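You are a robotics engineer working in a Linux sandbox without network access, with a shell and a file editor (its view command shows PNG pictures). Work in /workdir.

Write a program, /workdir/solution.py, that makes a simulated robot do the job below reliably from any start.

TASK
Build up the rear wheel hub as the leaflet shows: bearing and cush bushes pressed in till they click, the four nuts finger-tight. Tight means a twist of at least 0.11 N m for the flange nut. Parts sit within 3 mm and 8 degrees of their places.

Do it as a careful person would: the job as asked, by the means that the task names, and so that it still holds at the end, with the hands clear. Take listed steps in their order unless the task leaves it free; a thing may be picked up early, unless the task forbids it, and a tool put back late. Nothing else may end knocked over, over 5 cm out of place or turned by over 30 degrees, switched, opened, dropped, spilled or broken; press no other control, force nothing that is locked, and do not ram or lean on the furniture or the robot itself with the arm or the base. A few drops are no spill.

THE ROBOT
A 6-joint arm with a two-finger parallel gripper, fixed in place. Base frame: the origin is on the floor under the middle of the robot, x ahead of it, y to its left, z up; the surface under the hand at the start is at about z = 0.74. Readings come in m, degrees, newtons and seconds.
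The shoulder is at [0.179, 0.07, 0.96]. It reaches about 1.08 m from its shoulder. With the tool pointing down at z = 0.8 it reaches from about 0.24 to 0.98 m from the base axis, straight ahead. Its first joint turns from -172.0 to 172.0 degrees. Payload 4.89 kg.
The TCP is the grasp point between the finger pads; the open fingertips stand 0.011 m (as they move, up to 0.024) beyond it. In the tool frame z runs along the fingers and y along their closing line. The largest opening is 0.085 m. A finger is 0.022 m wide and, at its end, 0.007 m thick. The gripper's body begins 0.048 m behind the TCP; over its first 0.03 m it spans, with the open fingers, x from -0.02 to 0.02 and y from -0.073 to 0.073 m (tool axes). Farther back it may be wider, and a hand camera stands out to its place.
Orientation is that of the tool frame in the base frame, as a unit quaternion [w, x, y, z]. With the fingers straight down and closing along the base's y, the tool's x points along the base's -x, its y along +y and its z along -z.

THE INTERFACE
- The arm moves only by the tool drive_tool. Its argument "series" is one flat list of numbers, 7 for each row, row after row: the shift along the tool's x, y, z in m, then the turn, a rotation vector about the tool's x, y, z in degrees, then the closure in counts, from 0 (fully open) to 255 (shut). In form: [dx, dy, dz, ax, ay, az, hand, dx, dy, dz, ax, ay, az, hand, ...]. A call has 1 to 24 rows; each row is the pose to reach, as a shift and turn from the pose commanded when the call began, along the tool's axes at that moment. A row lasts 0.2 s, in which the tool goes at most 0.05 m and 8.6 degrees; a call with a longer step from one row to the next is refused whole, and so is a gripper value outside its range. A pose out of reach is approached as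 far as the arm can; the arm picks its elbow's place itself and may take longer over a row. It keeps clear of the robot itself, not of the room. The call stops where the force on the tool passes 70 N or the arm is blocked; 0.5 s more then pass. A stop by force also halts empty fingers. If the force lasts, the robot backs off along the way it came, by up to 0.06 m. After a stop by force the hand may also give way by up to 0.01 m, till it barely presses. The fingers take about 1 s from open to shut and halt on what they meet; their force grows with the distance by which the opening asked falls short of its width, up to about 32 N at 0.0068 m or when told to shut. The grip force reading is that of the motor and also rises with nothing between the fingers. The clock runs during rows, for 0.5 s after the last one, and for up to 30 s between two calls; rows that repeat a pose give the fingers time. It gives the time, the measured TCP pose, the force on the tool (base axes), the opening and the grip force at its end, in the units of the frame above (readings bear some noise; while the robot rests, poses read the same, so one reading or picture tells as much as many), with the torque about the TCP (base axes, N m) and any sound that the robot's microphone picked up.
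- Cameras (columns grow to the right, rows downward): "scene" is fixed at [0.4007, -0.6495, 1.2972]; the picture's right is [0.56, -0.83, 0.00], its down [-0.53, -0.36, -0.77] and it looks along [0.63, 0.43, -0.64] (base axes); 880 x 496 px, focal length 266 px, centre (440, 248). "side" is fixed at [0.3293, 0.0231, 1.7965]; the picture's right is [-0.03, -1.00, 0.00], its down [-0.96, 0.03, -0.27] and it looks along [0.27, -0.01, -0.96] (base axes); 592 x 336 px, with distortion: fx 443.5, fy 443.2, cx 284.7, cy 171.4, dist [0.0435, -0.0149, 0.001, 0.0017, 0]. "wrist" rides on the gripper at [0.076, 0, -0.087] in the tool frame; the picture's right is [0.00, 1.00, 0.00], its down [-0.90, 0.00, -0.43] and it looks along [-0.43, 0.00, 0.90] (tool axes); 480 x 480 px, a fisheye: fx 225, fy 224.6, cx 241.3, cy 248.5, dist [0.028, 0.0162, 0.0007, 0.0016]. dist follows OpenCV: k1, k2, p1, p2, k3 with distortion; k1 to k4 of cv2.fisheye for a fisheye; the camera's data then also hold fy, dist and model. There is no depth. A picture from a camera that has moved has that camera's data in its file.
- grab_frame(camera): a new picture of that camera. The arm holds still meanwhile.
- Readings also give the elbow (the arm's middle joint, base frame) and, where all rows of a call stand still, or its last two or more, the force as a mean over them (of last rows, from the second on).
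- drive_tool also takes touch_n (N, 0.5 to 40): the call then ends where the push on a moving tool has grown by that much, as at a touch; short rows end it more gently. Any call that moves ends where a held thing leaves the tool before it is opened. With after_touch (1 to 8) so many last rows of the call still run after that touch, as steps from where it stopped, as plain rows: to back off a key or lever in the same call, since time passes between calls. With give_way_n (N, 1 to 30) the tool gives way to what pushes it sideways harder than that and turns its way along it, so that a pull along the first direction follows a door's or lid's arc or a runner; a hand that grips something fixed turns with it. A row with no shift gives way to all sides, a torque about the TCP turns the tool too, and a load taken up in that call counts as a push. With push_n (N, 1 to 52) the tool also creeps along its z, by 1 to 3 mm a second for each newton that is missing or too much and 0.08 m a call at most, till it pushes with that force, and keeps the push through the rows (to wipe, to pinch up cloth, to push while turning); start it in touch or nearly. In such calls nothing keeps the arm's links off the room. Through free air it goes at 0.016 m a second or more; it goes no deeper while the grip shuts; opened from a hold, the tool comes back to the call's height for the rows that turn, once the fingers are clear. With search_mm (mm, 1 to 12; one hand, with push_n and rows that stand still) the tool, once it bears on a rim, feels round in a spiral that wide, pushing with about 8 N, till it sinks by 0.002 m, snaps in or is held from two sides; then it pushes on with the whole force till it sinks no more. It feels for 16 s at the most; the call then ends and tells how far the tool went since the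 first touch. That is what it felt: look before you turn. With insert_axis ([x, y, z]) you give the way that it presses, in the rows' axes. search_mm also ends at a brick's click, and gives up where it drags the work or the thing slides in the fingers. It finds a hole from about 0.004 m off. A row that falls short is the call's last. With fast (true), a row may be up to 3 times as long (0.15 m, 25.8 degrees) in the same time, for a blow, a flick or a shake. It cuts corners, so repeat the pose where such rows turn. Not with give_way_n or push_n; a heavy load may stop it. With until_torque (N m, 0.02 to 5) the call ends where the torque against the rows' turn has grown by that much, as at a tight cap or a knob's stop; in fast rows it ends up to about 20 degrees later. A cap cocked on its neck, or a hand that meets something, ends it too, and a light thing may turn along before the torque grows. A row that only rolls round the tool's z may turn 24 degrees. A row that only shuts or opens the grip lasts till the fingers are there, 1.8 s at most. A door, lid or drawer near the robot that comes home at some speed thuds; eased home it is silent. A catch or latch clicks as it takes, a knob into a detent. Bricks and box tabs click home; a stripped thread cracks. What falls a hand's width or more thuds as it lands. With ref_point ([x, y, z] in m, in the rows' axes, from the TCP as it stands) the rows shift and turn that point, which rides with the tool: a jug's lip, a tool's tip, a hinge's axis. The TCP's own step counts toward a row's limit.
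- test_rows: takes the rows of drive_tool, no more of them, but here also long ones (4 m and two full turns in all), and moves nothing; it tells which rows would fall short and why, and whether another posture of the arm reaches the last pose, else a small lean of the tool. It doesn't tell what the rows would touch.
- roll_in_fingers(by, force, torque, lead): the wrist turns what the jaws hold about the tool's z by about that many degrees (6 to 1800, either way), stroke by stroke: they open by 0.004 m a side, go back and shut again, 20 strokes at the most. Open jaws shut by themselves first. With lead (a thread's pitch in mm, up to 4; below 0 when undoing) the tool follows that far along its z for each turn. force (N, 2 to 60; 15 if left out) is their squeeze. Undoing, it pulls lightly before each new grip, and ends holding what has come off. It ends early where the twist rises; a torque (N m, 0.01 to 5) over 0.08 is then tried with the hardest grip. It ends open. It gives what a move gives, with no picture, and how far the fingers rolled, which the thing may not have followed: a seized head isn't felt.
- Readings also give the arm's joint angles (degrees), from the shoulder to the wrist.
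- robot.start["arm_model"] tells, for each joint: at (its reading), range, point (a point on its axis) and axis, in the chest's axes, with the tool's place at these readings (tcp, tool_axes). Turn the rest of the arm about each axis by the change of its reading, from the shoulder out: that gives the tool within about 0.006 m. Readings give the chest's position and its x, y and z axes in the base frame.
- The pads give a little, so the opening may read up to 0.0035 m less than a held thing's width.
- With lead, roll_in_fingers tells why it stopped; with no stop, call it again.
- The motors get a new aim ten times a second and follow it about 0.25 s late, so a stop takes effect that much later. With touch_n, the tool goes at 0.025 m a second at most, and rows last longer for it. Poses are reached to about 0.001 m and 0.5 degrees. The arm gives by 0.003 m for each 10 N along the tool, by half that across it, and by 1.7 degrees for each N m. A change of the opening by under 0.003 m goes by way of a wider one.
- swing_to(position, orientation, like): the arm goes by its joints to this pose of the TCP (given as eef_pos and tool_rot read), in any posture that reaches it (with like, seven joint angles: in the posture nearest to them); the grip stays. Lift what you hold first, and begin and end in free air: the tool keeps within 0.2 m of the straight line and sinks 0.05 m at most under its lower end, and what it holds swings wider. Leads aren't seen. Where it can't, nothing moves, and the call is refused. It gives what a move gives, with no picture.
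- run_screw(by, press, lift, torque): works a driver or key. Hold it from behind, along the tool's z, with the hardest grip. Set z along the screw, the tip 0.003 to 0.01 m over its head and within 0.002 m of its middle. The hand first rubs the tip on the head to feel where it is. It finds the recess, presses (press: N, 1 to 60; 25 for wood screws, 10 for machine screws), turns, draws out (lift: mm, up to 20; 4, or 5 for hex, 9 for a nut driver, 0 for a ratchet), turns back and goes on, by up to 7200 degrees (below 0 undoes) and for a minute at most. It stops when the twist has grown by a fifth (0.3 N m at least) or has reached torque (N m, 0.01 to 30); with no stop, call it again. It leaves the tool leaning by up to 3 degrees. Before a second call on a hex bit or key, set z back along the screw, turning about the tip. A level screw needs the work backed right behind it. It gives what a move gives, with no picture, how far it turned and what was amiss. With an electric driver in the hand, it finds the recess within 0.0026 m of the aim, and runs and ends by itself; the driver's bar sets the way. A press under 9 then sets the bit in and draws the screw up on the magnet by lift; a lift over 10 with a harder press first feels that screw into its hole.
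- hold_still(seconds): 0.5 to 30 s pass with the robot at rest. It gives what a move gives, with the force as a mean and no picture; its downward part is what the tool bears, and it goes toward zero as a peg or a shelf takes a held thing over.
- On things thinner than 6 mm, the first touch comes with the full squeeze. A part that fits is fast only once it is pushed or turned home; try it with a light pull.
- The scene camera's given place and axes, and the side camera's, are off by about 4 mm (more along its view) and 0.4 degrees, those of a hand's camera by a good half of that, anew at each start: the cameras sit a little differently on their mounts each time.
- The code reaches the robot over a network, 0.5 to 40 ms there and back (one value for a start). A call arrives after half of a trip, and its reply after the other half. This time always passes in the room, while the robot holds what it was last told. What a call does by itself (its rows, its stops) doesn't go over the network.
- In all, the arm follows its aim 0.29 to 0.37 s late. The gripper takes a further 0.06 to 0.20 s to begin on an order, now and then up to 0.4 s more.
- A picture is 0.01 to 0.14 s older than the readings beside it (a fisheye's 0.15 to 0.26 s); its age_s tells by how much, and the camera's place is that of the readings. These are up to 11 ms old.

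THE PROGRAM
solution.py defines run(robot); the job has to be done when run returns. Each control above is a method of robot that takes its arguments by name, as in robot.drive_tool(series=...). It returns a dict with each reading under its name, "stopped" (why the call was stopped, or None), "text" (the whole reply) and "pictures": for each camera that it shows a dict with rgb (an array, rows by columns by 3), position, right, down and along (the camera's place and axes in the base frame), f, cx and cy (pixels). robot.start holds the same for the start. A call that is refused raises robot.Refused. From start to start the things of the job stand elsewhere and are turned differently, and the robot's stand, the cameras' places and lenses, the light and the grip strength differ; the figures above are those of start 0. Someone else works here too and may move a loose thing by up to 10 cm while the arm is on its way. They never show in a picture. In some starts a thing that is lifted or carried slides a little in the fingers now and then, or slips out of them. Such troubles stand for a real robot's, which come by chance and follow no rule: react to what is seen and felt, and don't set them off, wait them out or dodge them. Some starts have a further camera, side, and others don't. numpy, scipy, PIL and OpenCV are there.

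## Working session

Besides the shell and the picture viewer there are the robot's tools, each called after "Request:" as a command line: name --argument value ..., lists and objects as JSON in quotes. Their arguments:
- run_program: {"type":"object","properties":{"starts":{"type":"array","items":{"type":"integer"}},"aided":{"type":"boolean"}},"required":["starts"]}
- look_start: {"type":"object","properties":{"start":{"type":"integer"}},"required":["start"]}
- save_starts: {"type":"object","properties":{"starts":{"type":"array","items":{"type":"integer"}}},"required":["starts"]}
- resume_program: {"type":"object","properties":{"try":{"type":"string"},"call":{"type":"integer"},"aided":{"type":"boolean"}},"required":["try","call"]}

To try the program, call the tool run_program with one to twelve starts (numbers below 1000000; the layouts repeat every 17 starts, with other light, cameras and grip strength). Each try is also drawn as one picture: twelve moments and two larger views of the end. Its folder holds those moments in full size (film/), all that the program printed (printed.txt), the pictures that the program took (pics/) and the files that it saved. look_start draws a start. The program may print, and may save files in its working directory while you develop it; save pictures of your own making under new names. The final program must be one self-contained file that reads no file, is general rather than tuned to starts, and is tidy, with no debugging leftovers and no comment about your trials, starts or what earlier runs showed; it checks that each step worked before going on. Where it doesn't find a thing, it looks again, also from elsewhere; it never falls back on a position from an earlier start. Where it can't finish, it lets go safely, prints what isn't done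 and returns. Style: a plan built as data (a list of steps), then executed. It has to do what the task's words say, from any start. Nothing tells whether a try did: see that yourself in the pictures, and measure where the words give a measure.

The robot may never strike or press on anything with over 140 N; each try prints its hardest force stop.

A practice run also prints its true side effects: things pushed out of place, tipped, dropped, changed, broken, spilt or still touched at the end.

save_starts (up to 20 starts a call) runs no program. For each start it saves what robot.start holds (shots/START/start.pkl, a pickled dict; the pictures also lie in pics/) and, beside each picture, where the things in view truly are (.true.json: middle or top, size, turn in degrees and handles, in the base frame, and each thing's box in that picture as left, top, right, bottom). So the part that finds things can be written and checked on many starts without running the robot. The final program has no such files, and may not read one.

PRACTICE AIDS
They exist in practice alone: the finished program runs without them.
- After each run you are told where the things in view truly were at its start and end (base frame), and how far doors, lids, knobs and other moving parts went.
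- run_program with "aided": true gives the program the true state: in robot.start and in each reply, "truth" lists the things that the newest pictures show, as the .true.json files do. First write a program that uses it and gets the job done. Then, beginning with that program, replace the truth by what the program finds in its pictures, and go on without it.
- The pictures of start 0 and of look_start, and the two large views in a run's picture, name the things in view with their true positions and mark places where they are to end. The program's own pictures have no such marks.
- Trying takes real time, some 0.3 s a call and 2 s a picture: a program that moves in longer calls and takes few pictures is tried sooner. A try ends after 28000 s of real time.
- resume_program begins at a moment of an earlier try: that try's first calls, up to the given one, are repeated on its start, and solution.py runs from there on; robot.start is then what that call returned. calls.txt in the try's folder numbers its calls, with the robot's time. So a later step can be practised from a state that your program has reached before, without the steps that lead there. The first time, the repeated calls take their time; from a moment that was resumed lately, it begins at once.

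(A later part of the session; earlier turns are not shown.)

```bash
cd /workdir; wc -l src/*.py; ls dev; cat dev/build.sh; cat dev/ed.py
```

```text
   48 src/a_head.py
  173 src/b_shapes.py
  200 src/c_view.py
  134 src/d_arm.py
  100 src/e_hub.py
  248 src/f_bench.py
   68 src/f_stray.py
  422 src/g_job.py
  281 src/h_steps.py
 1674 total
base.py
base2.py
build.sh
collect.py
drops.py
ds.py
ed.py
final_a.py
fix0.npy
fix0b.npy
insp.pkl
insp.py
io_.py
log.py
m1.py
m2.py
pp.py
rep.py
res.py
sheet.py
shots.py
src_v1
src_v2
src_v3
src_v4
src_v5
src_v6
src_v7
sum.py
sum2.py
t1.py
t10.py
t11.py
t12.py
t13.py
t14.py
t15.py
t16.py
t17.py
t18.py
t19.py
t2.py
t20.py
t21.py
t22.py
t23.py
t24.py
t25.py
t26.py
t27.py
t28.py
t29.py
t3.py
t30.py
t31.py
t32.py
t33.py
t34.py
t35.py
t4.py
t40.py
t5.py
t6.py
t7.py
t8.py
t9.py
vis0.py
x.py
x1.py
x10.py
x2.py
x3.py
x4.py
x5.py
x6.py
x7.py
x8.py
x9.py
x_res.py
#!/bin/bash
cd /workdir
if [ "$1" = final ]; then cat src/[a-z]_*.py | grep -v '^ *LOG(' > solution.py; else cat src/[a-z]_*.py dev/log.py $1 > solution.py; fi
python3 -c "import solution" && wc -l solution.py
def sub(p,a,b):
    p='/workdir/src/'+p if '/' not in p else p
    s=open(p).read(); assert s.count(a)==1,(p,a[:60],s.count(a)); open(p,'w').write(s.replace(a,b))
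def cut(p,a,b,new):
    p='/workdir/src/'+p if '/' not in p else p
    s=open(p).read(); i=s.index(a); j=s.index(b,i) if b else len(s); open(p,'w').write(s[:i]+new+s[j:])
```

```bash
cd /workdir; cat src/a_head.py src/b_shapes.py src/c_view.py
```

```text
"""Builds up the rear wheel hub as its leaflet shows. Lengths are in m, angles in degrees.

The wrist camera finds the hub and maps the bench round it. Then the steps of PLAN are carried out in turn: a part is
inspected from close by, taken, lowered in by touch, and checked by the height of its top, its click or its twist.
After a trouble the hand is freed, the bench is mapped anew, and the step is tried again.
"""
import math
from contextlib import contextmanager, suppress
from dataclasses import dataclass, replace
from functools import cached_property, lru_cache, partial
from typing import Callable

import cv2
import numpy as np
from scipy import ndimage
from scipy.optimize import least_squares
from scipy.spatial.transform import Rotation

UP = np.array([0.0, 0.0, 1.0])


def heading(degrees):
    """The level unit vector that points this way."""
    return np.array([math.cos(math.radians(degrees)), math.sin(math.radians(degrees)), 0.0])


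def bearing_of(vector):
    return math.degrees(math.atan2(vector[1], vector[0]))


def wrap(angle, period=360.0):
    return (angle + period / 2) % period - period / 2


def at_height(point, z):
    return np.array([point[0], point[1], z])


def apart(a, b):
    """The level distance between two points."""
    return math.hypot(a[0] - b[0], a[1] - b[1])


def ring(count, start=0.0):
    """Level unit vectors, evenly spread round a circle."""
    turn = np.radians(start) + np.arange(count) * 2 * np.pi / count
    return np.stack([np.cos(turn), np.sin(turn), 0 * turn], -1)


# ---------------------------------------------------------------- the parts and the hand


HUB_HEIGHT, PLATE_HALF, PLATE_HEIGHT, NOMINAL_TABLE = 0.088, 0.08, 0.02, 0.74
SPROCKET_RESTS = (0.014, 0.0)  # on its board, or on the bare table
POCKET_RING, STUD_RING, THREAD_PITCH = 0.037, 0.043, 0.00125

# Round marks as (radius of their ring, own radius, turn of the ring); a ring has four marks, or one in the middle.
HUB_HOLES = ((0.0, 0.01865, 0), (POCKET_RING, 0.01115, 0))
SPROCKET_HOLES = ((0.0, 0.0223, 0), (0.049, 0.0112, 0), (STUD_RING, 0.0044, 45))


def circle(centre, radius, count=40):
    return centre + radius * ring(count)


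def mark_centres(marks, turn):
    """(centre, radius) of each mark of a pattern."""
    return [(spread * way, radius) for spread, radius, start in marks for way in ring(4 if spread else 1, turn + start)]


@dataclass(frozen=True)
class Kind:
    """A kind of part, as it stands on its foot."""
    name: str
    colour: str
    radius: float
    height: float
    bore: float           # the radius at which the hole in its top shows
    width: float          # between the pads
    depth: float          # of the fingertips under its top
    body: tuple = ()      # (radius, height) of the circles that make its outline
    marks: tuple = ()     # what else shows, and at which heights
    mark_heights: tuple = ()
    relief: tuple = ()    # round marks, each with the height to which it stands
    aside: float = 0.0    # of the grip from its middle, along the closing line
    face: float = 0.0     # how far from its middle its top can be felt
    droop: float = 0.0    # by how much its top hangs down when it lies
    square: bool = False  # whether its turn matters, up to a quarter

    @cached_property
    def hull(self):
        """Points round its foot that span its body."""
        circles = self.body or ((self.radius, 0), (self.radius, self.height))
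        return np.concatenate([circle(height * UP, radius) for radius, height in circles])

    @cached_property
    def outlines(self):
        """Convex clouds of points round its foot whose outlines show in a picture."""
        marks = [np.concatenate([circle(centre + height * UP, radius, 24) for height in self.mark_heights])
                 for centre, radius in mark_centres(self.marks, 0)]
        return [self.hull] * bool(self.body) + marks

    def columns(self, foot, turn):
        """(middle of its top, radius) of each round column that it fills, standing there."""
        return [(foot + centre + height * UP, radius) for *mark, height in self.relief or [(0, self.radius, 0, self.height)]
                for centre, radius in mark_centres([mark], turn)]


TUBE = Kind("distance tube", "black", 0.009, 0.045, 0.0065, 0.018, 0.014, ((0.009, 0), (0.009, 0.045)))
BEARING = Kind("bearing", "blue", 0.0185, 0.012, 0.0064, 0.037, 0.0065, ((0.0185, 0), (0.0185, 0.012)))
BUSH = Kind("cush bush", "black", 0.011, 0.024, 0.0052, 0.022, 0.012, ((0.011, 0), (0.011, 0.024)))
NUT = Kind("flange nut", "brass", 0.009, 0.012, 0.0041, 0.015, 0.0065, ((0.009, 0), (0.009, 0.0015), (0.0071, 0.012)), droop=9)
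COLLAR = Kind("axle collar", "brass", 0.01, 0.02, 0.0067, 0.02, 0.009, ((0.01, 0), (0.01, 0.02)))
CARRIER = Kind("sprocket carrier", "black", 0.054, 0.0375, 0.0118, 0.044, 0.0095, ((0.054, 0.018), (0.054, 0.026)),
               ((STUD_RING, 0.004, 45),), (0.026, 0.0415),
               ((0, 0.054, 0, 0.026), (0, 0.022, 0, 0.0375), (STUD_RING, 0.004, 45, 0.0415)), square=True)
CARRIER_DISC = replace(CARRIER, marks=())
SPROCKET = Kind("sprocket", "bright", 0.073, 0.006, 0.0223, 0.0528, 0.007, (), SPROCKET_HOLES, (0.006,),
                aside=0.0467, face=0.033, square=True)
SMALL_KINDS = (TUBE, BEARING, BUSH, NUT, COLLAR)
UPRIGHT, LYING, UPSIDE_DOWN = 0, 90, 180


@dataclass(eq=False)
class Part:
    """A loose part and the spot under its middle; if it leans or lies, its foot points along its turn."""
    kind: Kind
    spot: np.ndarray
    turn: float = 0.0
    lean: float = UPRIGHT
    known: bool = False   # whether it has been seen from close by

    @property
    def height(self):
        return np.abs(heading(self.lean)) @ [self.kind.height, 2 * self.kind.radius, 0]

    @property
    def spread(self):
        return math.hypot(self.kind.radius, self.kind.height / 2 * bool(self.lean % 180))

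    @property
    def middle(self):
        return self.spot + self.height / 2 * UP

    def to_room(self, points):
        """Where points are that are given round the foot of its kind."""
        droop, height = self.kind.droop * (self.lean == LYING), self.kind.height
        attitude = Rotation.from_euler("ZY", (self.turn, -self.lean - droop), degrees=True)
        return self.middle - math.radians(droop) * height * UP + attitude.apply(points - height / 2 * UP)


CAMERA_PLACE = np.array([0.076, 0, -0.087])


def fingertip(opening):
    """How far the fingertips stand beyond the TCP."""
    return math.sqrt(0.057 ** 2 - (opening / 2 - 0.006) ** 2) - 0.03275


def hand_pieces(opening):
    """The hand as convex clouds of points in the tool frame: the fingers first, then the rest."""
    def piece(near, far):
        """From one rectangle (x from, x to, y from, y to, z) to another."""
        slices = np.linspace(near, far, 2 + int(abs(far[4] - near[4]) / 0.01))
        return np.array([(x, y, z) for x0, x1, y0, y1, z in slices
                         for x in np.linspace(x0, x1, 5) for y in np.linspace(y0, y1, 2 + int((y1 - y0) / 0.008))])

    tip, pad, elbow = fingertip(opening), opening / 2, 0.064 + 0.1 * opening
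    finger = [piece((-0.011, 0.011, pad, pad + 0.0075, tip), (-0.012, 0.012, pad, pad + 0.013, tip - 0.036)),
              piece((-0.015, 0.015, pad, pad + 0.029, tip - 0.036), (-0.02, 0.02, 0.01, elbow, -0.058))]
    return finger + [points * [1, -1, 1] for points in finger] + [
        piece((-0.02, 0.02, -0.03, 0.03, -0.048), (-0.02, 0.02, -elbow, elbow, -0.058)),
        piece((-0.02, 0.02, -elbow, elbow, -0.058), (-0.02, 0.02, -elbow, elbow, -0.088)),
        piece((-0.059, -0.02, -0.02, 0.02, -0.076), (-0.059, -0.02, -0.02, 0.02, -0.115)),
        piece((0.062, 0.092, -0.017, 0.017, -0.076), (0.04, 0.1, -0.017, 0.017, -0.1)),
        np.concatenate([circle(z * UP, 0.04, 24) for z in np.linspace(-0.088, -0.19, 6)]),
        np.concatenate([circle(z * UP, 0.06, 24) for z in np.linspace(-0.2, -0.3, 5)])]


@lru_cache
def hand_cloud(opening):
    return np.concatenate(hand_pieces(opening))


@dataclass
class Pose:
    """A pose of the TCP. yaw is the heading from the camera to the fingers; tilt leans the fingers that way, cant to its left."""
    place: np.ndarray
    yaw: float
    tilt: float = 0.0
    cant: float = 0.0

    @classmethod
    def leaning(cls, place, yaw, way, lean):
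        """The pose whose fingers lean by so much toward the heading way."""
        ahead, left, down = math.sin(math.radians(lean)) * heading(way - yaw) + math.cos(math.radians(lean)) * UP
        return cls(place, yaw, math.degrees(math.atan2(ahead, down)), math.degrees(math.asin(left)))

    @property
    def angles(self):
        return np.array([self.yaw, self.tilt, self.cant])

    @cached_property
    def axes(self):
        return Rotation.from_euler("ZYX", self.angles * [1, -1, 1], degrees=True).as_matrix() * [-1, 1, -1]

    def shifted(self, by):
        return replace(self, place=self.place + by)

    def backed_off(self, by):
        return self.shifted(-by * self.axes[:, 2])

    def to_room(self, points):
        return self.place + points @ self.axes.T

    def way_to(self, goal, step, turn):
        """Poses on the straight way to the goal, at most this step and turn apart."""
        shift, swing = goal.place - self.place, goal.angles - self.angles
        arc = math.hypot(swing[1], abs(swing[0]) + abs(swing[2]))
        count = max(1, math.ceil(np.linalg.norm(shift) / step), math.ceil(arc / turn))
        return [Pose(self.place + shift * part, *(self.angles + swing * part)) for part in np.arange(1, count + 1) / count]


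# ---------------------------------------------------------------- seeing


class View:
    """A picture of the wrist's fisheye camera; mount is the error of its given place (shift, rotation vector)."""

    def __init__(self, picture, pose, opening, mount):
        self.image = picture["rgb"].astype(np.float32)
        u, _, vt = np.linalg.svd(np.array([picture["right"], picture["down"], picture["along"]], float).T)
        self.given = np.array(picture["position"], float), u @ vt
        self.focal = np.array([picture["f"], picture["fy"]])
        self.centre = np.array([picture["cx"], picture["cy"]])
        self.dist = picture["dist"]
        self.pose = pose
        self.correct(mount)
        self.clear = cv2.circle(np.zeros(self.image.shape[:2], np.float32), tuple(int(c) for c in self.centre), 233, 1, -1)
        for points in hand_pieces(opening)[:6]:
            self.disregard(pose.to_room(points), 7)

    def correct(self, mount):
        place, axes = self.given
        self.place = place + axes @ mount[:3]
        self.axes = axes @ Rotation.from_rotvec(mount[3:]).as_matrix()

    def disregard(self, points, border):
        """Counts what shows of this convex body as hidden."""
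        outline = cv2.convexHull(self.project(points).astype(np.int32))
        cv2.polylines(cv2.fillConvexPoly(self.clear, outline, 0), [outline], True, 0, border)

    @cached_property
    def tint(self):
        """The logarithms of red and of blue over green, less those of the green table."""
        colour = np.log(cv2.GaussianBlur(self.image, (0, 0), 0.6) + 6)
        tint = colour[..., ::2] - colour[..., 1:2]
        table = (tint.sum(-1) < -0.3) & (tint[..., 0] < 0) & (self.clear > 0)
        return tint - (np.median(tint[table], 0) if table.any() else -0.22)

    @cached_property
    def shade(self):
        """Brightness as a share of that of the table nearby."""
        table = (np.linalg.norm(self.tint, axis=-1) < 0.09) * self.clear
        green = self.image[..., 1]
        level = np.full_like(green, np.sum(green * table) / (np.sum(table) + 1))
        for size, least in ((30, 0.0), (8, 0.5)):
            weight = table * (green > least * level)
            level = (cv2.GaussianBlur(green * weight, (0, 0), size) + 0.01 * level) / (cv2.GaussianBlur(weight, (0, 0), size) + 0.01)
        return green / (level + 1)

    @cached_property
    def cover(self):
        """How far each pixel shows something else than the green table, from 0 to 1."""
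        return np.clip(np.maximum((np.linalg.norm(self.tint, axis=-1) - 0.06) / 0.2, (0.85 - self.shade) / 0.5), 0, 1).astype(np.float32)

    def _stretch(self, angle):
        a, k = angle * angle, self.dist
        return 1 + a * (k[0] + a * (k[1] + a * (k[2] + a * k[3])))

    def project(self, points):
        local = (np.asarray(points, float) - self.place) @ self.axes
        aside = np.hypot(local[..., 0], local[..., 1]) + 1e-12
        angle = np.arctan2(aside, local[..., 2])
        return local[..., :2] * (angle * self._stretch(angle) / aside)[..., None] * self.focal + self.centre

    def sample(self, image, points):
        """The values of one of this view's images at points in the room."""
        return values_at(image, self.project(points))

    def shows(self, points):
        return self.sample(self.clear, points) > 0.99


def values_at(image, pixels):
    grid = pixels.astype(np.float32).reshape(-1, pixels.shape[-2], 2)
    values = cv2.remap(image.astype(np.float32, copy=False), grid[..., 0], grid[..., 1], cv2.INTER_CUBIC)
    return values.reshape(pixels.shape[:-1] + image.shape[2:])


class Grid:
    """A level, square raster whose rows follow each other along the heading."""

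    def __init__(self, centre, half, cell, turn=0.0):
        self.centre, self.cell, self.half = at_height(centre, 0), cell, round(half / cell)
        self.axes = np.array([heading(turn), heading(turn + 90)])
        self.shape = (2 * self.half + 1,) * 2

    def point(self, index, z):
        return self.centre + (np.asarray(index) - self.half) * self.cell @ self.axes + z * UP

    def points(self, z):
        return self.point(np.moveaxis(np.indices(self.shape), 0, -1), z)

    def cells(self, points):
        index = np.rint((points - self.centre) @ self.axes.T / self.cell).astype(int) + self.half
        return tuple(np.moveaxis(np.clip(index, 0, 2 * self.half), -1, 0))


def match_holes(views, image_of, grid, z, holes, radius, turns):
    """Where a disc with these holes best matches the views: its middle, its turn and the likeness, up to 1."""
    points, local = grid.points(z), Grid((0, 0), radius, grid.cell, bearing_of(grid.axes[0])).points(0)
    disc = (np.linalg.norm(local, axis=-1) < radius).astype(np.float32)
    disc /= disc.sum()
    patterns = []
    for turn in turns:
        pattern = np.all([np.linalg.norm(local - centre, axis=-1) > size for centre, size in mark_centres(holes, turn)], 0)
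        pattern = pattern - np.sum(pattern * disc)
        patterns.append((pattern * disc / np.sqrt(np.sum(pattern ** 2 * disc))).astype(np.float32))
    likeness = []
    for view in views:
        flat = view.sample(image_of(view), points)
        spread = np.sqrt(np.maximum(cv2.filter2D(flat * flat, -1, disc) - cv2.filter2D(flat, -1, disc) ** 2, 0) + 0.003)
        weight = (cv2.filter2D(view.shows(points).astype(np.float32), -1, disc) > 0.85) / spread
        likeness.append([cv2.filter2D(flat, -1, pattern) * weight for pattern in patterns])
    if len(views) > 1:
        likeness = np.sort(ndimage.maximum_filter(np.array(likeness), size=(1, 1, 3, 3)), 0)[-2:]
    likeness = np.mean(likeness, 0)
    best = np.unravel_index(likeness.argmax(), likeness.shape)
    return grid.point(best[1:], z), turns[best[0]], likeness[best]


def brightness(view):
    return np.log(view.image.mean(-1) + 10)


def greyness(view):
    return -2 * np.linalg.norm(view.tint - (0.23, 0.17), axis=-1)


class Outline:
    """Evenly spread marks on the outline of a convex cloud of pixels, which follow the cloud as it moves."""

    def __init__(self, pixels):
        corners = cv2.convexHull(pixels.astype(np.float32), returnPoints=False).ravel()
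        following = np.roll(corners, -1)
        sides = pixels[following] - pixels[corners]
        lengths = np.linalg.norm(sides, axis=1) + 1e-9
        ends = np.cumsum(lengths)
        marks = np.linspace(0, ends[-1], int(np.clip(ends[-1] / 2.5, 12, 64)), endpoint=False) + 1e-6
        side = np.searchsorted(ends, marks)
        self.first, self.second = corners[side], following[side]
        self.part = (1 - (ends[side] - marks) / lengths[side])[:, None]
        self.normals = sides[side] @ [[0, -1], [1, 0]] / lengths[side, None]
        self.normals *= np.sign(np.sum(self.normals * (self.marks(pixels) - pixels.mean(0))))

    def marks(self, pixels):
        return pixels[self.first] * (1 - self.part) + pixels[self.second] * self.part

    def edges(self, view, pixels, reach, against_table):
        """The strongest edge within reach of each mark, and whether there is one; None where the hand is in the way."""
        offsets = np.arange(-reach - 1.5, reach + 1.6, 0.25)
        marks = self.marks(pixels)
        lines = marks[:, None] + offsets[:, None] * self.normals[:, None]
        if against_table:
            slope = -ndimage.gaussian_filter1d(values_at(view.cover, lines), 3, axis=1, order=1) * 4
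        else:
            colours = np.sqrt(values_at(view.image, lines).clip(0)) / 4
            slope = np.linalg.norm(ndimage.gaussian_filter1d(colours, 2.5, axis=1, order=1), axis=2) * 4
        each, best = np.arange(len(marks)), slope[:, 6:-6].argmax(1) + 6
        before, peak, after = (slope[each, best + shift] for shift in (-1, 0, 1))
        offset = offsets[best] + 0.125 * (before - after) / np.minimum(before - 2 * peak + after, -1e-9)
        seen = values_at(view.clear, marks) > 0.99
        return marks + offset[:, None] * self.normals, seen & (peak >= np.maximum(before, after)) & (peak > 0.06), seen


@dataclass
class Fit:
    values: np.ndarray
    support: float    # the share of the outline in view that lies on an edge


def fit_outlines(views, clouds, guess, scale, reaches, against_table=False):
    """Fits values, whose likely errors are scale, so that the outlines of clouds(view, values), in pixels, lie on edges.

    There is one round for each reach. Against the table, blur may swell the whole outline by a pixel or so.
    """
    guess, scale = np.array(guess, float), np.array(scale, float)
    steps, swell = np.zeros(len(guess)), 0.0
    for reach in reaches:
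        found = []
        for view in views:
            outlines = [(Outline(pixels), pixels) for pixels in clouds(view, guess + steps * scale)]
            found.append([(outline, *outline.edges(view, pixels, reach + swell / 2, against_table)) for outline, pixels in outlines])

        def gaps(trial):
            return np.concatenate([np.sum((edges - outline.marks(pixels)) * outline.normals, 1)[good]
                                   for view, sets in zip(views, found)
                                   for pixels, (outline, edges, good, _) in zip(clouds(view, guess + trial * scale), sets)])

        def swelling(gap):
            return np.clip(gap.mean(), 0, 1.4) if against_table and gap.size else 0.0

        def misfit(trial):
            gap = gaps(trial)
            return np.concatenate([gap - swelling(gap), 0.05 * trial])

        steps = least_squares(misfit, steps, loss="soft_l1", f_scale=0.25, max_nfev=8).x
        swell = swelling(gaps(steps))
    in_view = np.concatenate([seen for sets in found for *_, seen in sets])
    return Fit(guess + steps * scale, np.sum(np.abs(gaps(steps) - swell) < 0.65 * reaches[-1]) / max(in_view.sum(), in_view.size / 2))
```

```bash
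cd /workdir; cat src/d_arm.py src/e_hub.py
```

```text
# ---------------------------------------------------------------- moving

BODY_RADIUS, ARM_LENGTH, WRIST_LENGTH, WRIST_AHEAD, WRIST_ASIDE, WRIST_RANGE = 0.155, 0.812, 0.242, 0.1, 0.133, 171
HOUSING = 0.05 * np.concatenate([ring(8), 0.7 * (ring(8) - UP), [-UP]])


class Trouble(Exception):
    """Something has not gone as it should, and is worth another try."""


class Stuck(Exception):
    """The job cannot go on."""


class Arm:
    """The robot's controls in terms of poses; clicks counts the catches heard to take, less those heard to let go."""

    def __init__(self, robot):
        self.robot, self.reading = robot, robot.start
        self.closure, self.mount = 0.0, np.zeros(6)
        self.clicks, self.popped = 0, False
        self.shoulder = np.add(self.reading["chest position"], self.reading["arm_model"]["point"][0])

    def call(self, control, **arguments):
        try:
            self.reading = getattr(self.robot, control)(**arguments)
        except self.robot.Refused as refusal:
            raise Trouble(f"{control} was refused: {refusal}") from refusal
        heard = self.reading.get("heard") or ""
        self.clicks += heard.count("snap") - heard.count("pop")
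        self.popped |= "pop" in heard
        return self.reading["stopped"]

    @property
    def place(self):
        return np.array(self.reading["eef_pos"], float)

    @property
    def axes(self):
        return Rotation.from_quat(np.roll(self.reading["tool_rot"], -1)).as_matrix()

    @property
    def opening(self):
        return self.reading["opening"]

    @property
    def wrist(self):
        return self.reading["joint angles"][-1]

    @property
    def twist(self):
        """The torque against turning a nut down."""
        return self.reading["torque"][2]

    @property
    def pose(self):
        """The pose as measured, with the yaw counted as the wrist is wound."""
        wound = self.reading["joint angles"][0] - self.wrist
        yaw, tilt, cant = Rotation.from_matrix(self.axes * [-1, 1, -1]).as_euler("ZYX", degrees=True)
        return Pose(self.place, wound + wrap(yaw - wound), -tilt, cant)

    def step_to(self, pose):
        turn = Rotation.from_matrix(self.axes.T @ pose.axes).as_rotvec(degrees=True)
        return *((pose.place - self.place) @ self.axes), *turn

    def drive(self, steps, **options):
        """Runs these steps, each a shift and a turn in the tool's axes; tells why they were stopped, if they were."""
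        return self.call("drive_tool", series=[float(number) for step in steps for number in (*step, self.closure)], **options)

    def posture(self, pose):
        """The wrist's three corners at this pose, from the hand to the forearm, and how far the hand is rolled."""
        wrist, (across, _, along) = pose.backed_off(WRIST_LENGTH).place, pose.axes.T
        plane = bearing_of(wrist - self.shoulder) - math.degrees(math.asin(min(1, WRIST_ASIDE / apart(wrist, self.shoulder))))
        left = heading(plane + 90)
        ahead = np.cross(along, left) / math.sqrt(1 - (along @ left) ** 2)
        roll = math.degrees(math.atan2(across @ np.cross(along, ahead), -across @ ahead))
        corners = wrist - np.cumsum([0 * UP, WRIST_AHEAD * ahead, WRIST_ASIDE * left], 0)
        return corners, pose.yaw - plane + wrap(roll - pose.yaw + plane)

    def reaches(self, pose):
        (*_, forearm), roll = self.posture(pose)
        clear_of_body = apart(forearm, self.shoulder) > BODY_RADIUS + 0.9 * max(0, self.shoulder[2] + 0.01 - forearm[2])
        return clear_of_body and math.dist(forearm, self.shoulder) <= ARM_LENGTH and abs(roll) <= WRIST_RANGE

    def within_reach(self, pose):
        """The pose, drawn in toward the shoulder as far as needed."""
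        stretch = self.posture(pose)[0][2] - self.shoulder
        return pose.shifted(-1.15 * max(0, np.linalg.norm(stretch) - ARM_LENGTH) * heading(bearing_of(stretch)))

    def cloud(self, pose, opening):
        """Points on the hand, the wrist and the forearm at this pose; all but the fingers are set low, as a margin."""
        hand, (first, second, third) = hand_cloud(opening), self.posture(pose)[0]
        spine = np.concatenate([np.linspace(1.15 * first - 0.15 * second, second, 4), np.linspace(second, 1.1 * third - 0.1 * second, 5),
                                np.linspace(third, 0.7 * third + 0.3 * self.shoulder, 6)])
        return np.concatenate([pose.to_room(hand) - 0.006 * (hand[:, 2:] < -0.03) * UP, (spine[:, None] + HOUSING).reshape(-1, 3)])

    def move(self, *goals, step=0.047):
        """Goes through free air on straight lines, as far as they are within reach, and comes to rest."""
        poses = [self.pose]
        for start, goal in zip((self.pose, *goals), goals):
            for pose in start.way_to(goal, step, 7.8):
                poses += poses[-1].way_to(self.within_reach(pose), step + 0.001, 8.1)
        poses = poses[1:] + poses[-1:]
        for first in range(0, len(poses), 22):
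            rows = poses[first:first + 22]
            if self.drive(map(self.step_to, rows)) or math.dist(self.place, rows[-1].place) > 0.02:
                raise Trouble(f"the arm was stopped: {self.reading['stopped'] or 'it fell short'}")

    def settle(self, goal):
        """Goes to a pose by the joints, which is more exact than rows are, but not straight."""
        self.call("swing_to", position=goal.place.tolist(), like=self.reading["joint angles"],
                  orientation=np.roll(Rotation.from_matrix(goal.axes).as_quat(), 1).tolist())

    def feel(self, shift, force, step=0.001):
        """Makes this shift slowly till the push has grown by this force; tells whether it has."""
        count = min(24, math.ceil(np.linalg.norm(shift) / step))
        return bool(self.drive([(*(shift @ self.axes) * (row + 1) / count, 0, 0, 0) for row in range(count)], touch_n=force))

    def set_opening(self, opening):
        """Sets the opening that the next move takes up."""
        self.closure = float(np.clip(255 * (1 - opening / 0.085), 0, 255))

    def grip(self, opening):
        self.set_opening(opening)
        self.drive([np.zeros(6)])

    def look(self):
        return View(self.robot.grab_frame(camera="wrist")["pictures"]["wrist"], self.pose, self.opening, self.mount)

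    def look_from(self, *poses):
        self.move(*poses)
        return self.look()


# ---------------------------------------------------------------- the hub


@dataclass
class Hub:
    """The middle of the hub's top face, and the heading from the bench's front to its back, in line with two pockets."""
    top: np.ndarray
    turn: float

    def __post_init__(self):
        self.columns = [(self.spot(0, 0, 0.06), 0.069), (self.top, 0.056)]

    @property
    def table(self):
        return self.top[2] - HUB_HEIGHT

    def spot(self, back, left, height):
        """A point given from the hub's foot."""
        return self.top + back * heading(self.turn) + left * heading(self.turn + 90) + (height - HUB_HEIGHT) * UP

    def offsets(self, point):
        """How far a point lies behind the hub, and to its left."""
        return (point - self.top) @ heading(self.turn), (point - self.top) @ heading(self.turn + 90)

    def solids(self):
        """Clouds of points round its plate, and round its body as built so far."""
        plate = [self.spot(back, left, height) for back in np.linspace(-PLATE_HALF, PLATE_HALF, 9)
                 for left in np.linspace(-PLATE_HALF, PLATE_HALF, 9) for height in (0, PLATE_HEIGHT)]
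        return plate, np.concatenate([circle(top, radius) for top, radius in self.columns + [(self.spot(0, 0, 0), 0.069)]])

    def in_sight(self, view, points):
        """Whether its broad columns leave these points in view."""
        free = np.ones(points.shape[:-1], bool)
        for top, radius in self.columns:
            if radius > 0.05:
                share = (top[2] - points[..., 2:]) / (view.place[2] - points[..., 2:])
                free &= (share[..., 0] < 0) | (np.linalg.norm(points + share * (view.place - points) - top, axis=-1) > radius)
        return free

    def resting_levels(self, points, reach):
        """The lowest and the highest level at which something of this reach can rest over each of these points."""
        away = np.linalg.norm((points - self.top)[..., :2], axis=-1)
        lowest = self.table + PLATE_HEIGHT * (np.abs(self.offsets(points)).max(0) < PLATE_HALF - 0.003)
        highest = np.full(away.shape, self.table + PLATE_HEIGHT)
        for top, radius in self.columns:
            beyond = np.linalg.norm((points - top)[..., :2], axis=-1) - radius
            np.maximum(lowest, top[2] - np.where(away < 0.05, 0.025, 0.006), out=lowest, where=beyond < -0.002)
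            np.maximum(highest, top[2], out=highest, where=beyond < reach)
        return lowest - 0.003, highest + 0.003


def find_hub(arm):
    """Sweeps the room till the hub's holes show, and returns their rough place."""
    level = NOMINAL_TABLE + HUB_HEIGHT
    arm.set_opening(0.085)
    with suppress(Trouble):
        arm.move(Pose(at_height(arm.place, NOMINAL_TABLE + 0.36), arm.pose.yaw))
    for radius, bearings in ((0.55, (-65, -30, 5, 40)), (0.62, (-82, -48, -12, 22, 58))):
        bearings = sorted(bearings, reverse=bearing_of(arm.place) > np.mean(bearings))
        poses = [Pose(at_height(radius * heading(way), NOMINAL_TABLE + 0.36), way, 20) for way in bearings]
        with suppress(Trouble):
            arm.settle(poses[0])
        views = [arm.look_from(pose) for pose in poses]
        top, _, likeness = match_holes(views, brightness, Grid((0.45, 0), 0.85, 0.003), level, HUB_HOLES, 0.053, range(0, 90, 15))
        if likeness < 0.6:
            continue
        facing = bearing_of(top)
        view = arm.look_from(Pose(top + 0.2 * UP, facing), Pose(top + 0.11 * UP, facing))
        top, turn, likeness = match_holes([view], brightness, Grid(top, 0.085, 0.001), level, HUB_HOLES, 0.053, range(0, 90, 3))
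        if likeness > 0.5:
            return Hub(top, facing + wrap(turn - facing, 90))
        arm.move(Pose(top + 0.27 * UP, facing))
    raise Trouble("the hub is nowhere to be seen")


def measure_hub(arm, hub):
    """Touches the hub and views it all round, which gives both its place and the error of the camera's mount."""
    arm.set_opening(0)
    beside_pockets = hub.top + POCKET_RING * heading(hub.turn + 135)
    arm.move(Pose(beside_pockets + 0.05 * UP, hub.turn + 45))
    if not arm.feel(-0.045 * UP, 2):
        raise Trouble("the hub's top is not where it was seen")
    level = arm.place[2] - fingertip(0)
    arm.set_opening(0.085)
    hub = Hub(at_height(hub.top, level), hub.turn)
    views = [arm.look_from(Pose(hub.spot(back, left, HUB_HEIGHT + height), hub.turn + yaw)) for back, left, height, yaw in (
        (0, 0, 0.075, 45), (0, 0, 0.075, 120), (0, 0, 0.15, 90), (0, 0.08, 0.12, 0), (0, -0.08, 0.12, 0),
        (0, 0, 0.075, -40), (0, 0, 0.075, -120), (0, -0.06, 0.15, -90), (0, 0, 0.12, -20))]

    def holes(view, values):
        view.correct(values[3:])
        return [view.project(circle(at_height(values, level) + centre, radius)) for centre, radius in mark_centres(HUB_HOLES, values[2])]

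    fit = fit_outlines(views, holes, [*hub.top[:2], hub.turn, *np.zeros(6)], [0.002, 0.002, 2, *[0.002] * 3, *[0.005] * 3], (7, 3, 1.5))
    if fit.support < 0.5:
        raise Trouble("the hub's holes do not show clearly")
    arm.mount = fit.values[3:]
    return Hub(at_height(fit.values, level), fit.values[2])
```

```bash
cd /workdir; cat src/f_bench.py src/f_stray.py
```

```text
# ---------------------------------------------------------------- the bench


def warmth(view, points):
    """Well over 0 on brass, well under 0 on blue."""
    return view.sample(view.tint, points) @ [1, -1]


def has_colour(views, part):
    """Whether the colour of its kind shows on a part; a bearing on its rim may show no blue."""
    points = part.to_room(np.concatenate([circle(up * part.kind.height * UP, out * part.kind.radius, 12)
                                          for up, out in ((1, 0.3), (1, 0.7), (0.6, 0.7), (0.3, 0.5))]))
    coldest, warmest = np.median([np.percentile(warmth(view, points), (20, 80)) for view in views], 0)
    colour = "blue" if coldest < -0.2 else "brass" if warmest > 0.35 else "black"
    return colour == part.kind.colour or (colour == "black" and part.kind is BEARING and part.lean == LYING)


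def top_shows(views, part):
    """Whether close views bear out that a part stands: a bearing shows its broad blue seal, brass a dark bore."""
    def round_top(view, values, radius):
        return values(view, circle(part.spot + part.height * UP, radius))

    def light(view, points):
        return view.sample(brightness(view), points)

    kind = part.kind
    if kind is BEARING:
        return all(np.mean(round_top(views[-1], warmth, radius) < -0.2) > 0.75 for radius in (0.0105, 0.0145))
    return kind.colour != "brass" or max(
        np.median(round_top(view, light, kind.bore + 0.0012) - round_top(view, light, kind.bore - 0.0012)) for view in views) > 0.12


def fit_part(views, part, reaches):
    """The part as the views show it near where it is thought to be, and the share of its outline that fits."""
    def placed(values):
        return Part(part.kind, at_height(values, part.spot[2]), values[2], part.lean)

    def clouds(view, values):
        return [view.project(placed(values).to_room(points)) for points in part.kind.outlines]

    leeway = [0.003, 0.003, 15 if part.lean == LYING else 3 * part.kind.square]
    fit = fit_outlines(views, clouds, [*part.spot[:2], part.turn], leeway, reaches, against_table=not part.kind.marks)
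    return placed(fit.values), fit.support


def recognise(views, spot, reaches, may_lie, close_to=None):
    """The small part that stands or lies near this spot, and the share of its outline that fits.

    In close views, close_to is the kind that is expected.
    """
    def credible(part):
        return has_colour(views, part) and (not close_to or part.lean == LYING or top_shows(views, part))

    def best_of(guesses):
        fits = [fit_part(views, guess, reaches) for guess in guesses if has_colour(views, guess)]
        return max([(part, support) for part, support in fits if credible(part)],
                   key=lambda fit: fit[1] + 0.12 * (fit[0].kind is close_to), default=(None, 0))

    standing = best_of([Part(kind, spot) for kind in SMALL_KINDS] + [Part(NUT, spot, lean=UPSIDE_DOWN)] * bool(close_to))
    if standing[1] > 0.9 or not may_lie:
        return standing
    lying = best_of(Part(kind, spot, turn, LYING) for kind in SMALL_KINDS for turn in range(0, 360 if kind is NUT else 180, 45))
    return lying if lying[1] > max(0.6, standing[1] + 0.12) else standing


def find_sprocket(views, grid, table, reaches):
    """The sprocket, on whichever rest it fits best, and the share of its outline that fits."""
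    turns, fits = np.arange(0, 90, 3000 * grid.cell), [(None, 0)]
    for rest in SPROCKET_RESTS:
        top, turn, likeness = match_holes(views, greyness, grid, table + rest + SPROCKET.height, SPROCKET_HOLES, 0.066, turns)
        if likeness > 0.3:
            nearest = sorted(views, key=lambda view: apart(view.place, top))[:3]
            fits.append(fit_part(nearest, Part(SPROCKET, at_height(top, table + rest), turn), reaches))
    return max(fits, key=lambda fit: fit[1])


def turn_of_carrier(view, spot):
    """The rough turn of the carrier, from where its studs shine."""
    rings = spot + 0.036 * UP + (STUD_RING + np.linspace(-0.003, 0.003, 5))[:, None, None] * ring(180)
    shine = np.where(view.shows(rings), view.sample(brightness(view), rings), np.nan)
    shine = np.nan_to_num(shine - np.nanmedian(shine)).mean(0).reshape(4, 45).sum(0)
    return 2 * ndimage.gaussian_filter1d(shine, 2, mode="wrap").argmax() - 45


def examine(views, part, table):
    """What close views show where this part is thought to be, and the share of its outline that fits."""
    reaches = (8, 3, 2)
    if part.kind is SPROCKET:
        return find_sprocket(views, Grid(part.spot, 0.085, 0.001), table, reaches[1:])
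    if part.kind is CARRIER:
        spot = fit_part(views, Part(CARRIER_DISC, part.spot), reaches)[0].spot
        return fit_part(views, Part(CARRIER, spot, turn_of_carrier(views[-1], spot)), reaches[1:])
    return recognise(views, part.spot, reaches, True, part.kind)


def offset_in_fingers(view, part):
    """How far along the tool's x a part in the fingers shows from where it is thought to be; 0 if it is too dim to tell."""
    kind, across = part.kind, view.pose.axes[:, 0]
    if kind.square:
        found, support = fit_part([view], part, (5, 2))
        return (found.spot - part.spot) @ across if support > 0.45 else math.inf
    offsets = np.arange(-0.007, 0.007, 0.0001)
    tops = (part.spot + kind.height * UP + offsets[:, None] * across)[:, None]
    outside, inside = (view.sample(brightness(view), tops + (kind.bore + more) * ring(40)) for more in (0.0007, -0.0007))
    contrast = np.sort(outside - inside)[:, :24].mean(1)
    return offsets[contrast.argmax()] if contrast.max() > 0.34 else 0.0


def disc(radius, size=None):
    span = np.arange(-round(size or radius), round(size or radius) + 1)
    return (np.hypot(span, span[:, None]) <= radius).astype(np.uint8)


def large_patches(mask, side):
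    """What of the mask a square of so many cells a side can cover, turned any way."""
    span = np.arange(-side, side + 1)
    squares = [np.maximum(np.abs(span * x + span[:, None] * y), np.abs(span * y - span[:, None] * x)) <= side / 2
               for x, y, _ in ring(40)[:10]]
    return np.any([cv2.morphologyEx(mask.astype(np.uint8), cv2.MORPH_OPEN, square.astype(np.uint8)) for square in squares], 0)


def peaks(image, size, least):
    return np.argwhere((image == ndimage.maximum_filter(image, size)) & (image > least))


class Bench:
    """A map of the bench round the hub, made from views of it: the loose parts, and how high other things stand."""

    def __init__(self, hub, views, earlier=None):
        self.hub, self.views = hub, views
        self.grid = Grid(hub.top, 0.56, 0.002, hub.turn)
        self.points = self.grid.points(hub.table)
        self.back, self.left = hub.offsets(self.points)
        self.plate = np.maximum(np.abs(self.back), np.abs(self.left)) < PLATE_HALF + 0.002
        self.covered = np.maximum(self.hull(0.004), self.hull(0.018) * self.hull(0.03)) * ~self.plate
        self.large = large_patches(self.covered > 0.4, 24)
        sprocket, support = find_sprocket(views, Grid(hub.top, 0.5, 0.003), hub.table, (3, 2, 1.3))
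        LOG("sprocket", None, support)
        found = self.find_carrier() + [sprocket] * int(support > 0.5) + self.find_small_parts(may_lie=bool(earlier))
        known = [part for part in earlier.parts if part.known] if earlier else []
        self.parts = [next((old for old in known if apart(old.spot, new.spot) < 0.004), new) for new in found]
        self.low = self.low_things()
        self.tall = earlier.tall if earlier else self.tall_things()

    def hull(self, height):
        """How far each cell at this height is covered in all the views that show it."""
        points = self.points + height * UP
        return np.min([np.where(view.shows(points), view.sample(view.cover, points), 1) for view in self.views], 0).clip(0, 1)

    def around(self, point, radius):
        return np.hypot(*np.moveaxis(self.points - point, -1, 0)[:2]) <= radius

    def best_views(self, point):
        """The nearest views in which neither the hand nor the hub hides the point."""
        def hidden(view):
            ray = point + np.linspace(0, 0.4, 40)[:, None] * (view.place - point) - self.hub.top
            return np.any((np.hypot(ray[:, 0], ray[:, 1]) < 0.07) & (ray[:, 2] < 0.01)) or not view.shows(circle(point, 0.012)).all()
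        return sorted((view for view in self.views if not hidden(view)), key=lambda view: apart(view.place, point))[:3]

    def find_small_parts(self, may_lie):
        small = self.covered * ~ndimage.binary_dilation(self.large, iterations=2) * (np.abs(self.left) < 0.53)
        parts = []
        for cell in peaks(cv2.GaussianBlur(small, (0, 0), 3.5), 11, 0.17):
            spot = self.grid.point(cell, self.hub.table)
            views = self.best_views(spot)
            part, support = recognise(views, spot, (4, 2, 1.3), may_lie) if views else (None, 0)
            if support > 0.4 and all(apart(part.spot, other.spot) > 0.015 for other in parts):
                parts.append(part)
        return parts

    def find_carrier(self):
        covered = self.hull(0.022) * ~self.plate
        inner, rim = disc(26).astype(np.float32), (disc(37) - disc(30, 37)).astype(np.float32)
        roundness = cv2.filter2D(covered, -1, inner / inner.sum()) - cv2.filter2D(covered, -1, rim / rim.sum())
        return [Part(CARRIER, self.grid.point(cell, self.hub.table)) for cell in peaks(roundness, 30, 0.62)]

    def low_things(self):
        """The heights of what is neither a part nor the hub, all counted as low."""
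        heights = np.where(self.covered > 0.4, 0.03, 0.0)
        for part in self.parts:
            if part.kind is SPROCKET:
                heights[self.around(part.spot, 0.125) & (heights > 0)] = 0.01
            else:
                heights[self.around(part.spot, 1.3 * part.spread + 0.004)] = 0
        return np.maximum(heights * ndimage.binary_opening(heights, disc(3)), self.plate * PLATE_HEIGHT).astype(np.float32)

    def tall_things(self):
        """The heights of the wall and of the large things in front of it: leaflets, which lean back."""
        free = ndimage.binary_opening(self.low < 0.015, np.ones((3, 3)))
        wall = np.percentile(np.max(np.where(free, self.back, -1), 0), 75)
        standing = self.large & ~free & (self.back > 0.14) & (self.back < wall - 0.02) & (free.mean(0) > 0.2)
        front = ndimage.grey_erosion(np.min(np.where(standing, self.back, 1), 0), 5)
        return np.maximum(np.clip(2.9 * (self.back - front), 0, 0.28), self.back > wall).astype(np.float32)

    def add_stray(self, stray):
        """Enters a fallen part, in place of whatever the map had made of it."""
        self.parts = [part for part in self.parts if part.kind.square != stray.kind.square or apart(part.spot, stray.spot) > 0.015]
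        self.parts.append(stray)
        near = self.around(stray.spot, stray.spread + 0.04) & ~self.plate
        np.minimum(self.low, np.clip(stray.spot[2] - self.hub.table, 0, 0.01), out=self.low, where=near)

    def heights(self, but):
        """How high things stand over the table, but for one part."""
        heights = np.maximum(self.low, self.tall)
        parts = [(part.spot + (part.height + 0.004) * UP, part.spread + 0.002) for part in self.parts if part is not but]
        for top, radius in self.hub.columns + parts:
            np.maximum(heights, top[2] - self.hub.table, out=heights, where=self.around(top, radius))
        return heights


class Space:
    """The room round a part, for planning how to get at it."""

    def __init__(self, bench, part):
        self.bench, self.grid, self.table = bench, bench.grid, bench.hub.table
        self.heights = bench.heights(part)
        self.margins = [cv2.dilate(self.heights + 0.002 * cells * (self.heights > 0.03), disc(cells)) for cells in (1, 3, 6)]
        self.room = ndimage.distance_transform_edt(self.heights == 0) * self.grid.cell

    def crowding(self, clouds):
        """A cost that grows as these clouds of points come nearer to other things, and is endless if they touch."""
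        points = np.concatenate(clouds)
        heights, cells = points[:, 2] - self.table, self.grid.cells(points)
        return (math.inf, 1.5, 0.4, 0)[sum(np.all(heights > margin[cells]) for margin in self.margins)]

    def poor_sight(self, part, pose):
        """A cost for what hides a part from the camera at this pose, and for what shows behind it instead of the table."""
        camera = pose.to_room(CAMERA_PLACE)

        def blocked(height, span):
            rim = circle(part.spot + height * UP, part.spread + 0.002, 8)
            rays = rim + np.linspace(*span, 30)[:, None, None] * (camera - rim)
            return np.any((rays[..., 2] > self.table) & (rays[..., 2] < self.table + self.heights[self.grid.cells(rays)]), 0).mean()

        return blocked(0.004, (0.05, 1)) + 2 * blocked(part.height, (0.02, 1)) + 1.5 * blocked(part.height, (-0.5, 0))

    def free_spots(self):
        """Roomy places within easy reach, not far from the hub; the best first."""
        bench = self.bench
        away = np.linalg.norm(bench.points[..., :2], axis=-1)
        merit = np.minimum(self.room, 0.11) - 0.1 * np.hypot(bench.back, bench.left) - 0.3 * np.maximum(0.52 - away, 0)
        merit[(away > 0.75) | (away < 0.42) | (bench.back > 0.05)] = -1
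        for _ in range(6):
            spot = self.grid.point(np.unravel_index(merit.argmax(), merit.shape), self.table)
            merit[bench.around(spot, 0.08)] = -1
            yield spot


# ---------------------------------------------------------------- parts that have fallen


def news(before, view, kind, anchor):
    """How far each pixel speaks for (up to 1) or against a part of this kind that has come since the earlier view from there."""
    old, new = (np.log(cv2.GaussianBlur(each.image, (0, 0), 0.7) + 15) for each in (before, view))
    old = ndimage.shift(old, (*(view.project(anchor) - before.project(anchor))[::-1], 0), order=1) + np.median(new - old, (0, 1))
    change = np.clip((np.maximum(new - cv2.dilate(old, None), cv2.erode(old, None) - new).max(-1) - 0.05) / 0.25, 0, 1)
    warm = view.tint @ [1, -1]
    neutral = np.maximum((greyness(view) + 0.55) / 0.25, (0.3 - view.shade) / 0.1)
    likely = {"brass": (warm - 0.35) / 0.4, "blue": np.maximum(neutral, (-warm - 0.1) / 0.2)}.get(kind.colour, neutral).clip(0, 1)
    return ((likely * (0.35 + 1.15 * change) - 0.5) * view.clear * before.clear).astype(np.float32)


def window(view, image, part):
    """The values of an image round the part, and how far the part covers each of them."""
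    outline = cv2.convexHull(np.rint(8 * view.project(part.to_room(part.kind.hull))).astype(np.int32))
    first = np.clip(outline.min((0, 1)) // 8, 0, len(image) - 1)
    last = np.maximum(outline.max((0, 1)) // 8 + 2, first + 1)
    values = image[first[1]:last[1], first[0]:last[0]]
    return values, cv2.fillConvexPoly(np.zeros(values.shape, np.uint8), outline - 8 * first, 255, cv2.LINE_AA, 3) / 255


def newcomers(earlier, views, kind, hub):
    """Parts of this kind, in any attitude, that show in the views and not in the earlier ones; the clearest first."""
    images = [news(*pair, kind, hub.top) for pair in zip(earlier, views)]
    grid, random = Grid(hub.top, 0.32, 0.004, hub.turn), np.random.default_rng(0)
    lowest, highest = hub.resting_levels(grid.points(0), 0.3 * kind.radius)
    points = np.array([grid.points(hub.table + height) for height in np.arange(0.006, 0.135, 0.006)])
    possible = (points[..., 2] > lowest + 0.006) & (points[..., 2] < highest + max(kind.radius, kind.height / 2))
    seen = [possible & hub.in_sight(view, points + 0.006 * UP) for view in views]
    pixels = [view.project(points) for view in views]

    def placed(values):
        """The part with this middle and this axis."""
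        foot = values[3:] * -np.sign(values[5])
        part = Part(kind, values[:3], bearing_of(foot), math.degrees(math.acos(-foot[2])))
        return replace(part, spot=part.spot - part.height / 2 * UP)

    def windows(part):
        return [window(view, image, part) for view, image in zip(views, images) if hub.in_sight(view, part.middle + 0.006 * UP)]

    def merit(values):
        part, cell = placed(values), grid.cells(values[:3])
        sunk = values[2] - min(kind.radius, kind.height / 2) < lowest[cell] or part.to_room(kind.hull)[:, 2].min() < hub.table - 0.003
        if sunk or part.spot[2] > highest[cell] or apart(values, middle) > 0.006 + kind.radius:
            return -math.inf
        return sum(np.sum(image * cover) for image, cover in windows(part))

    for _ in range(3):
        rough = sum(values_at(cv2.GaussianBlur(image.clip(-0.1), (0, 0), 400 * kind.radius), where) * free
                    for image, where, free in zip(images, pixels, seen))
        middle = points[np.unravel_index(rough.argmax(), rough.shape)]
        tries = np.hstack([random.normal(middle, 0.003 + 0.15 * kind.radius, (200, 3)), random.normal(size=(200, 3))])
        for spread in np.geomspace(0.6, 0.04, 14):
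            tries[:, 3:] /= np.linalg.norm(tries[:, 3:], axis=1, keepdims=True)
            best = np.array(sorted(tries, key=merit)[-8:])
            tries = np.vstack([best, random.normal(np.repeat(best, 8, 0), spread * np.repeat([0.003 + 0.2 * kind.radius, 0.7], 3))])
        part = placed(best[-1])
        support = sum(np.sum(image * cover) / (np.sum(cover) + 1) for image, cover in windows(part))
        LOG("newcomer", None, part, support, hub)
        if support < 0.55:
            return
        yield part
        for image, cover in windows(part):
            image[:] = np.minimum(image, 0)
```

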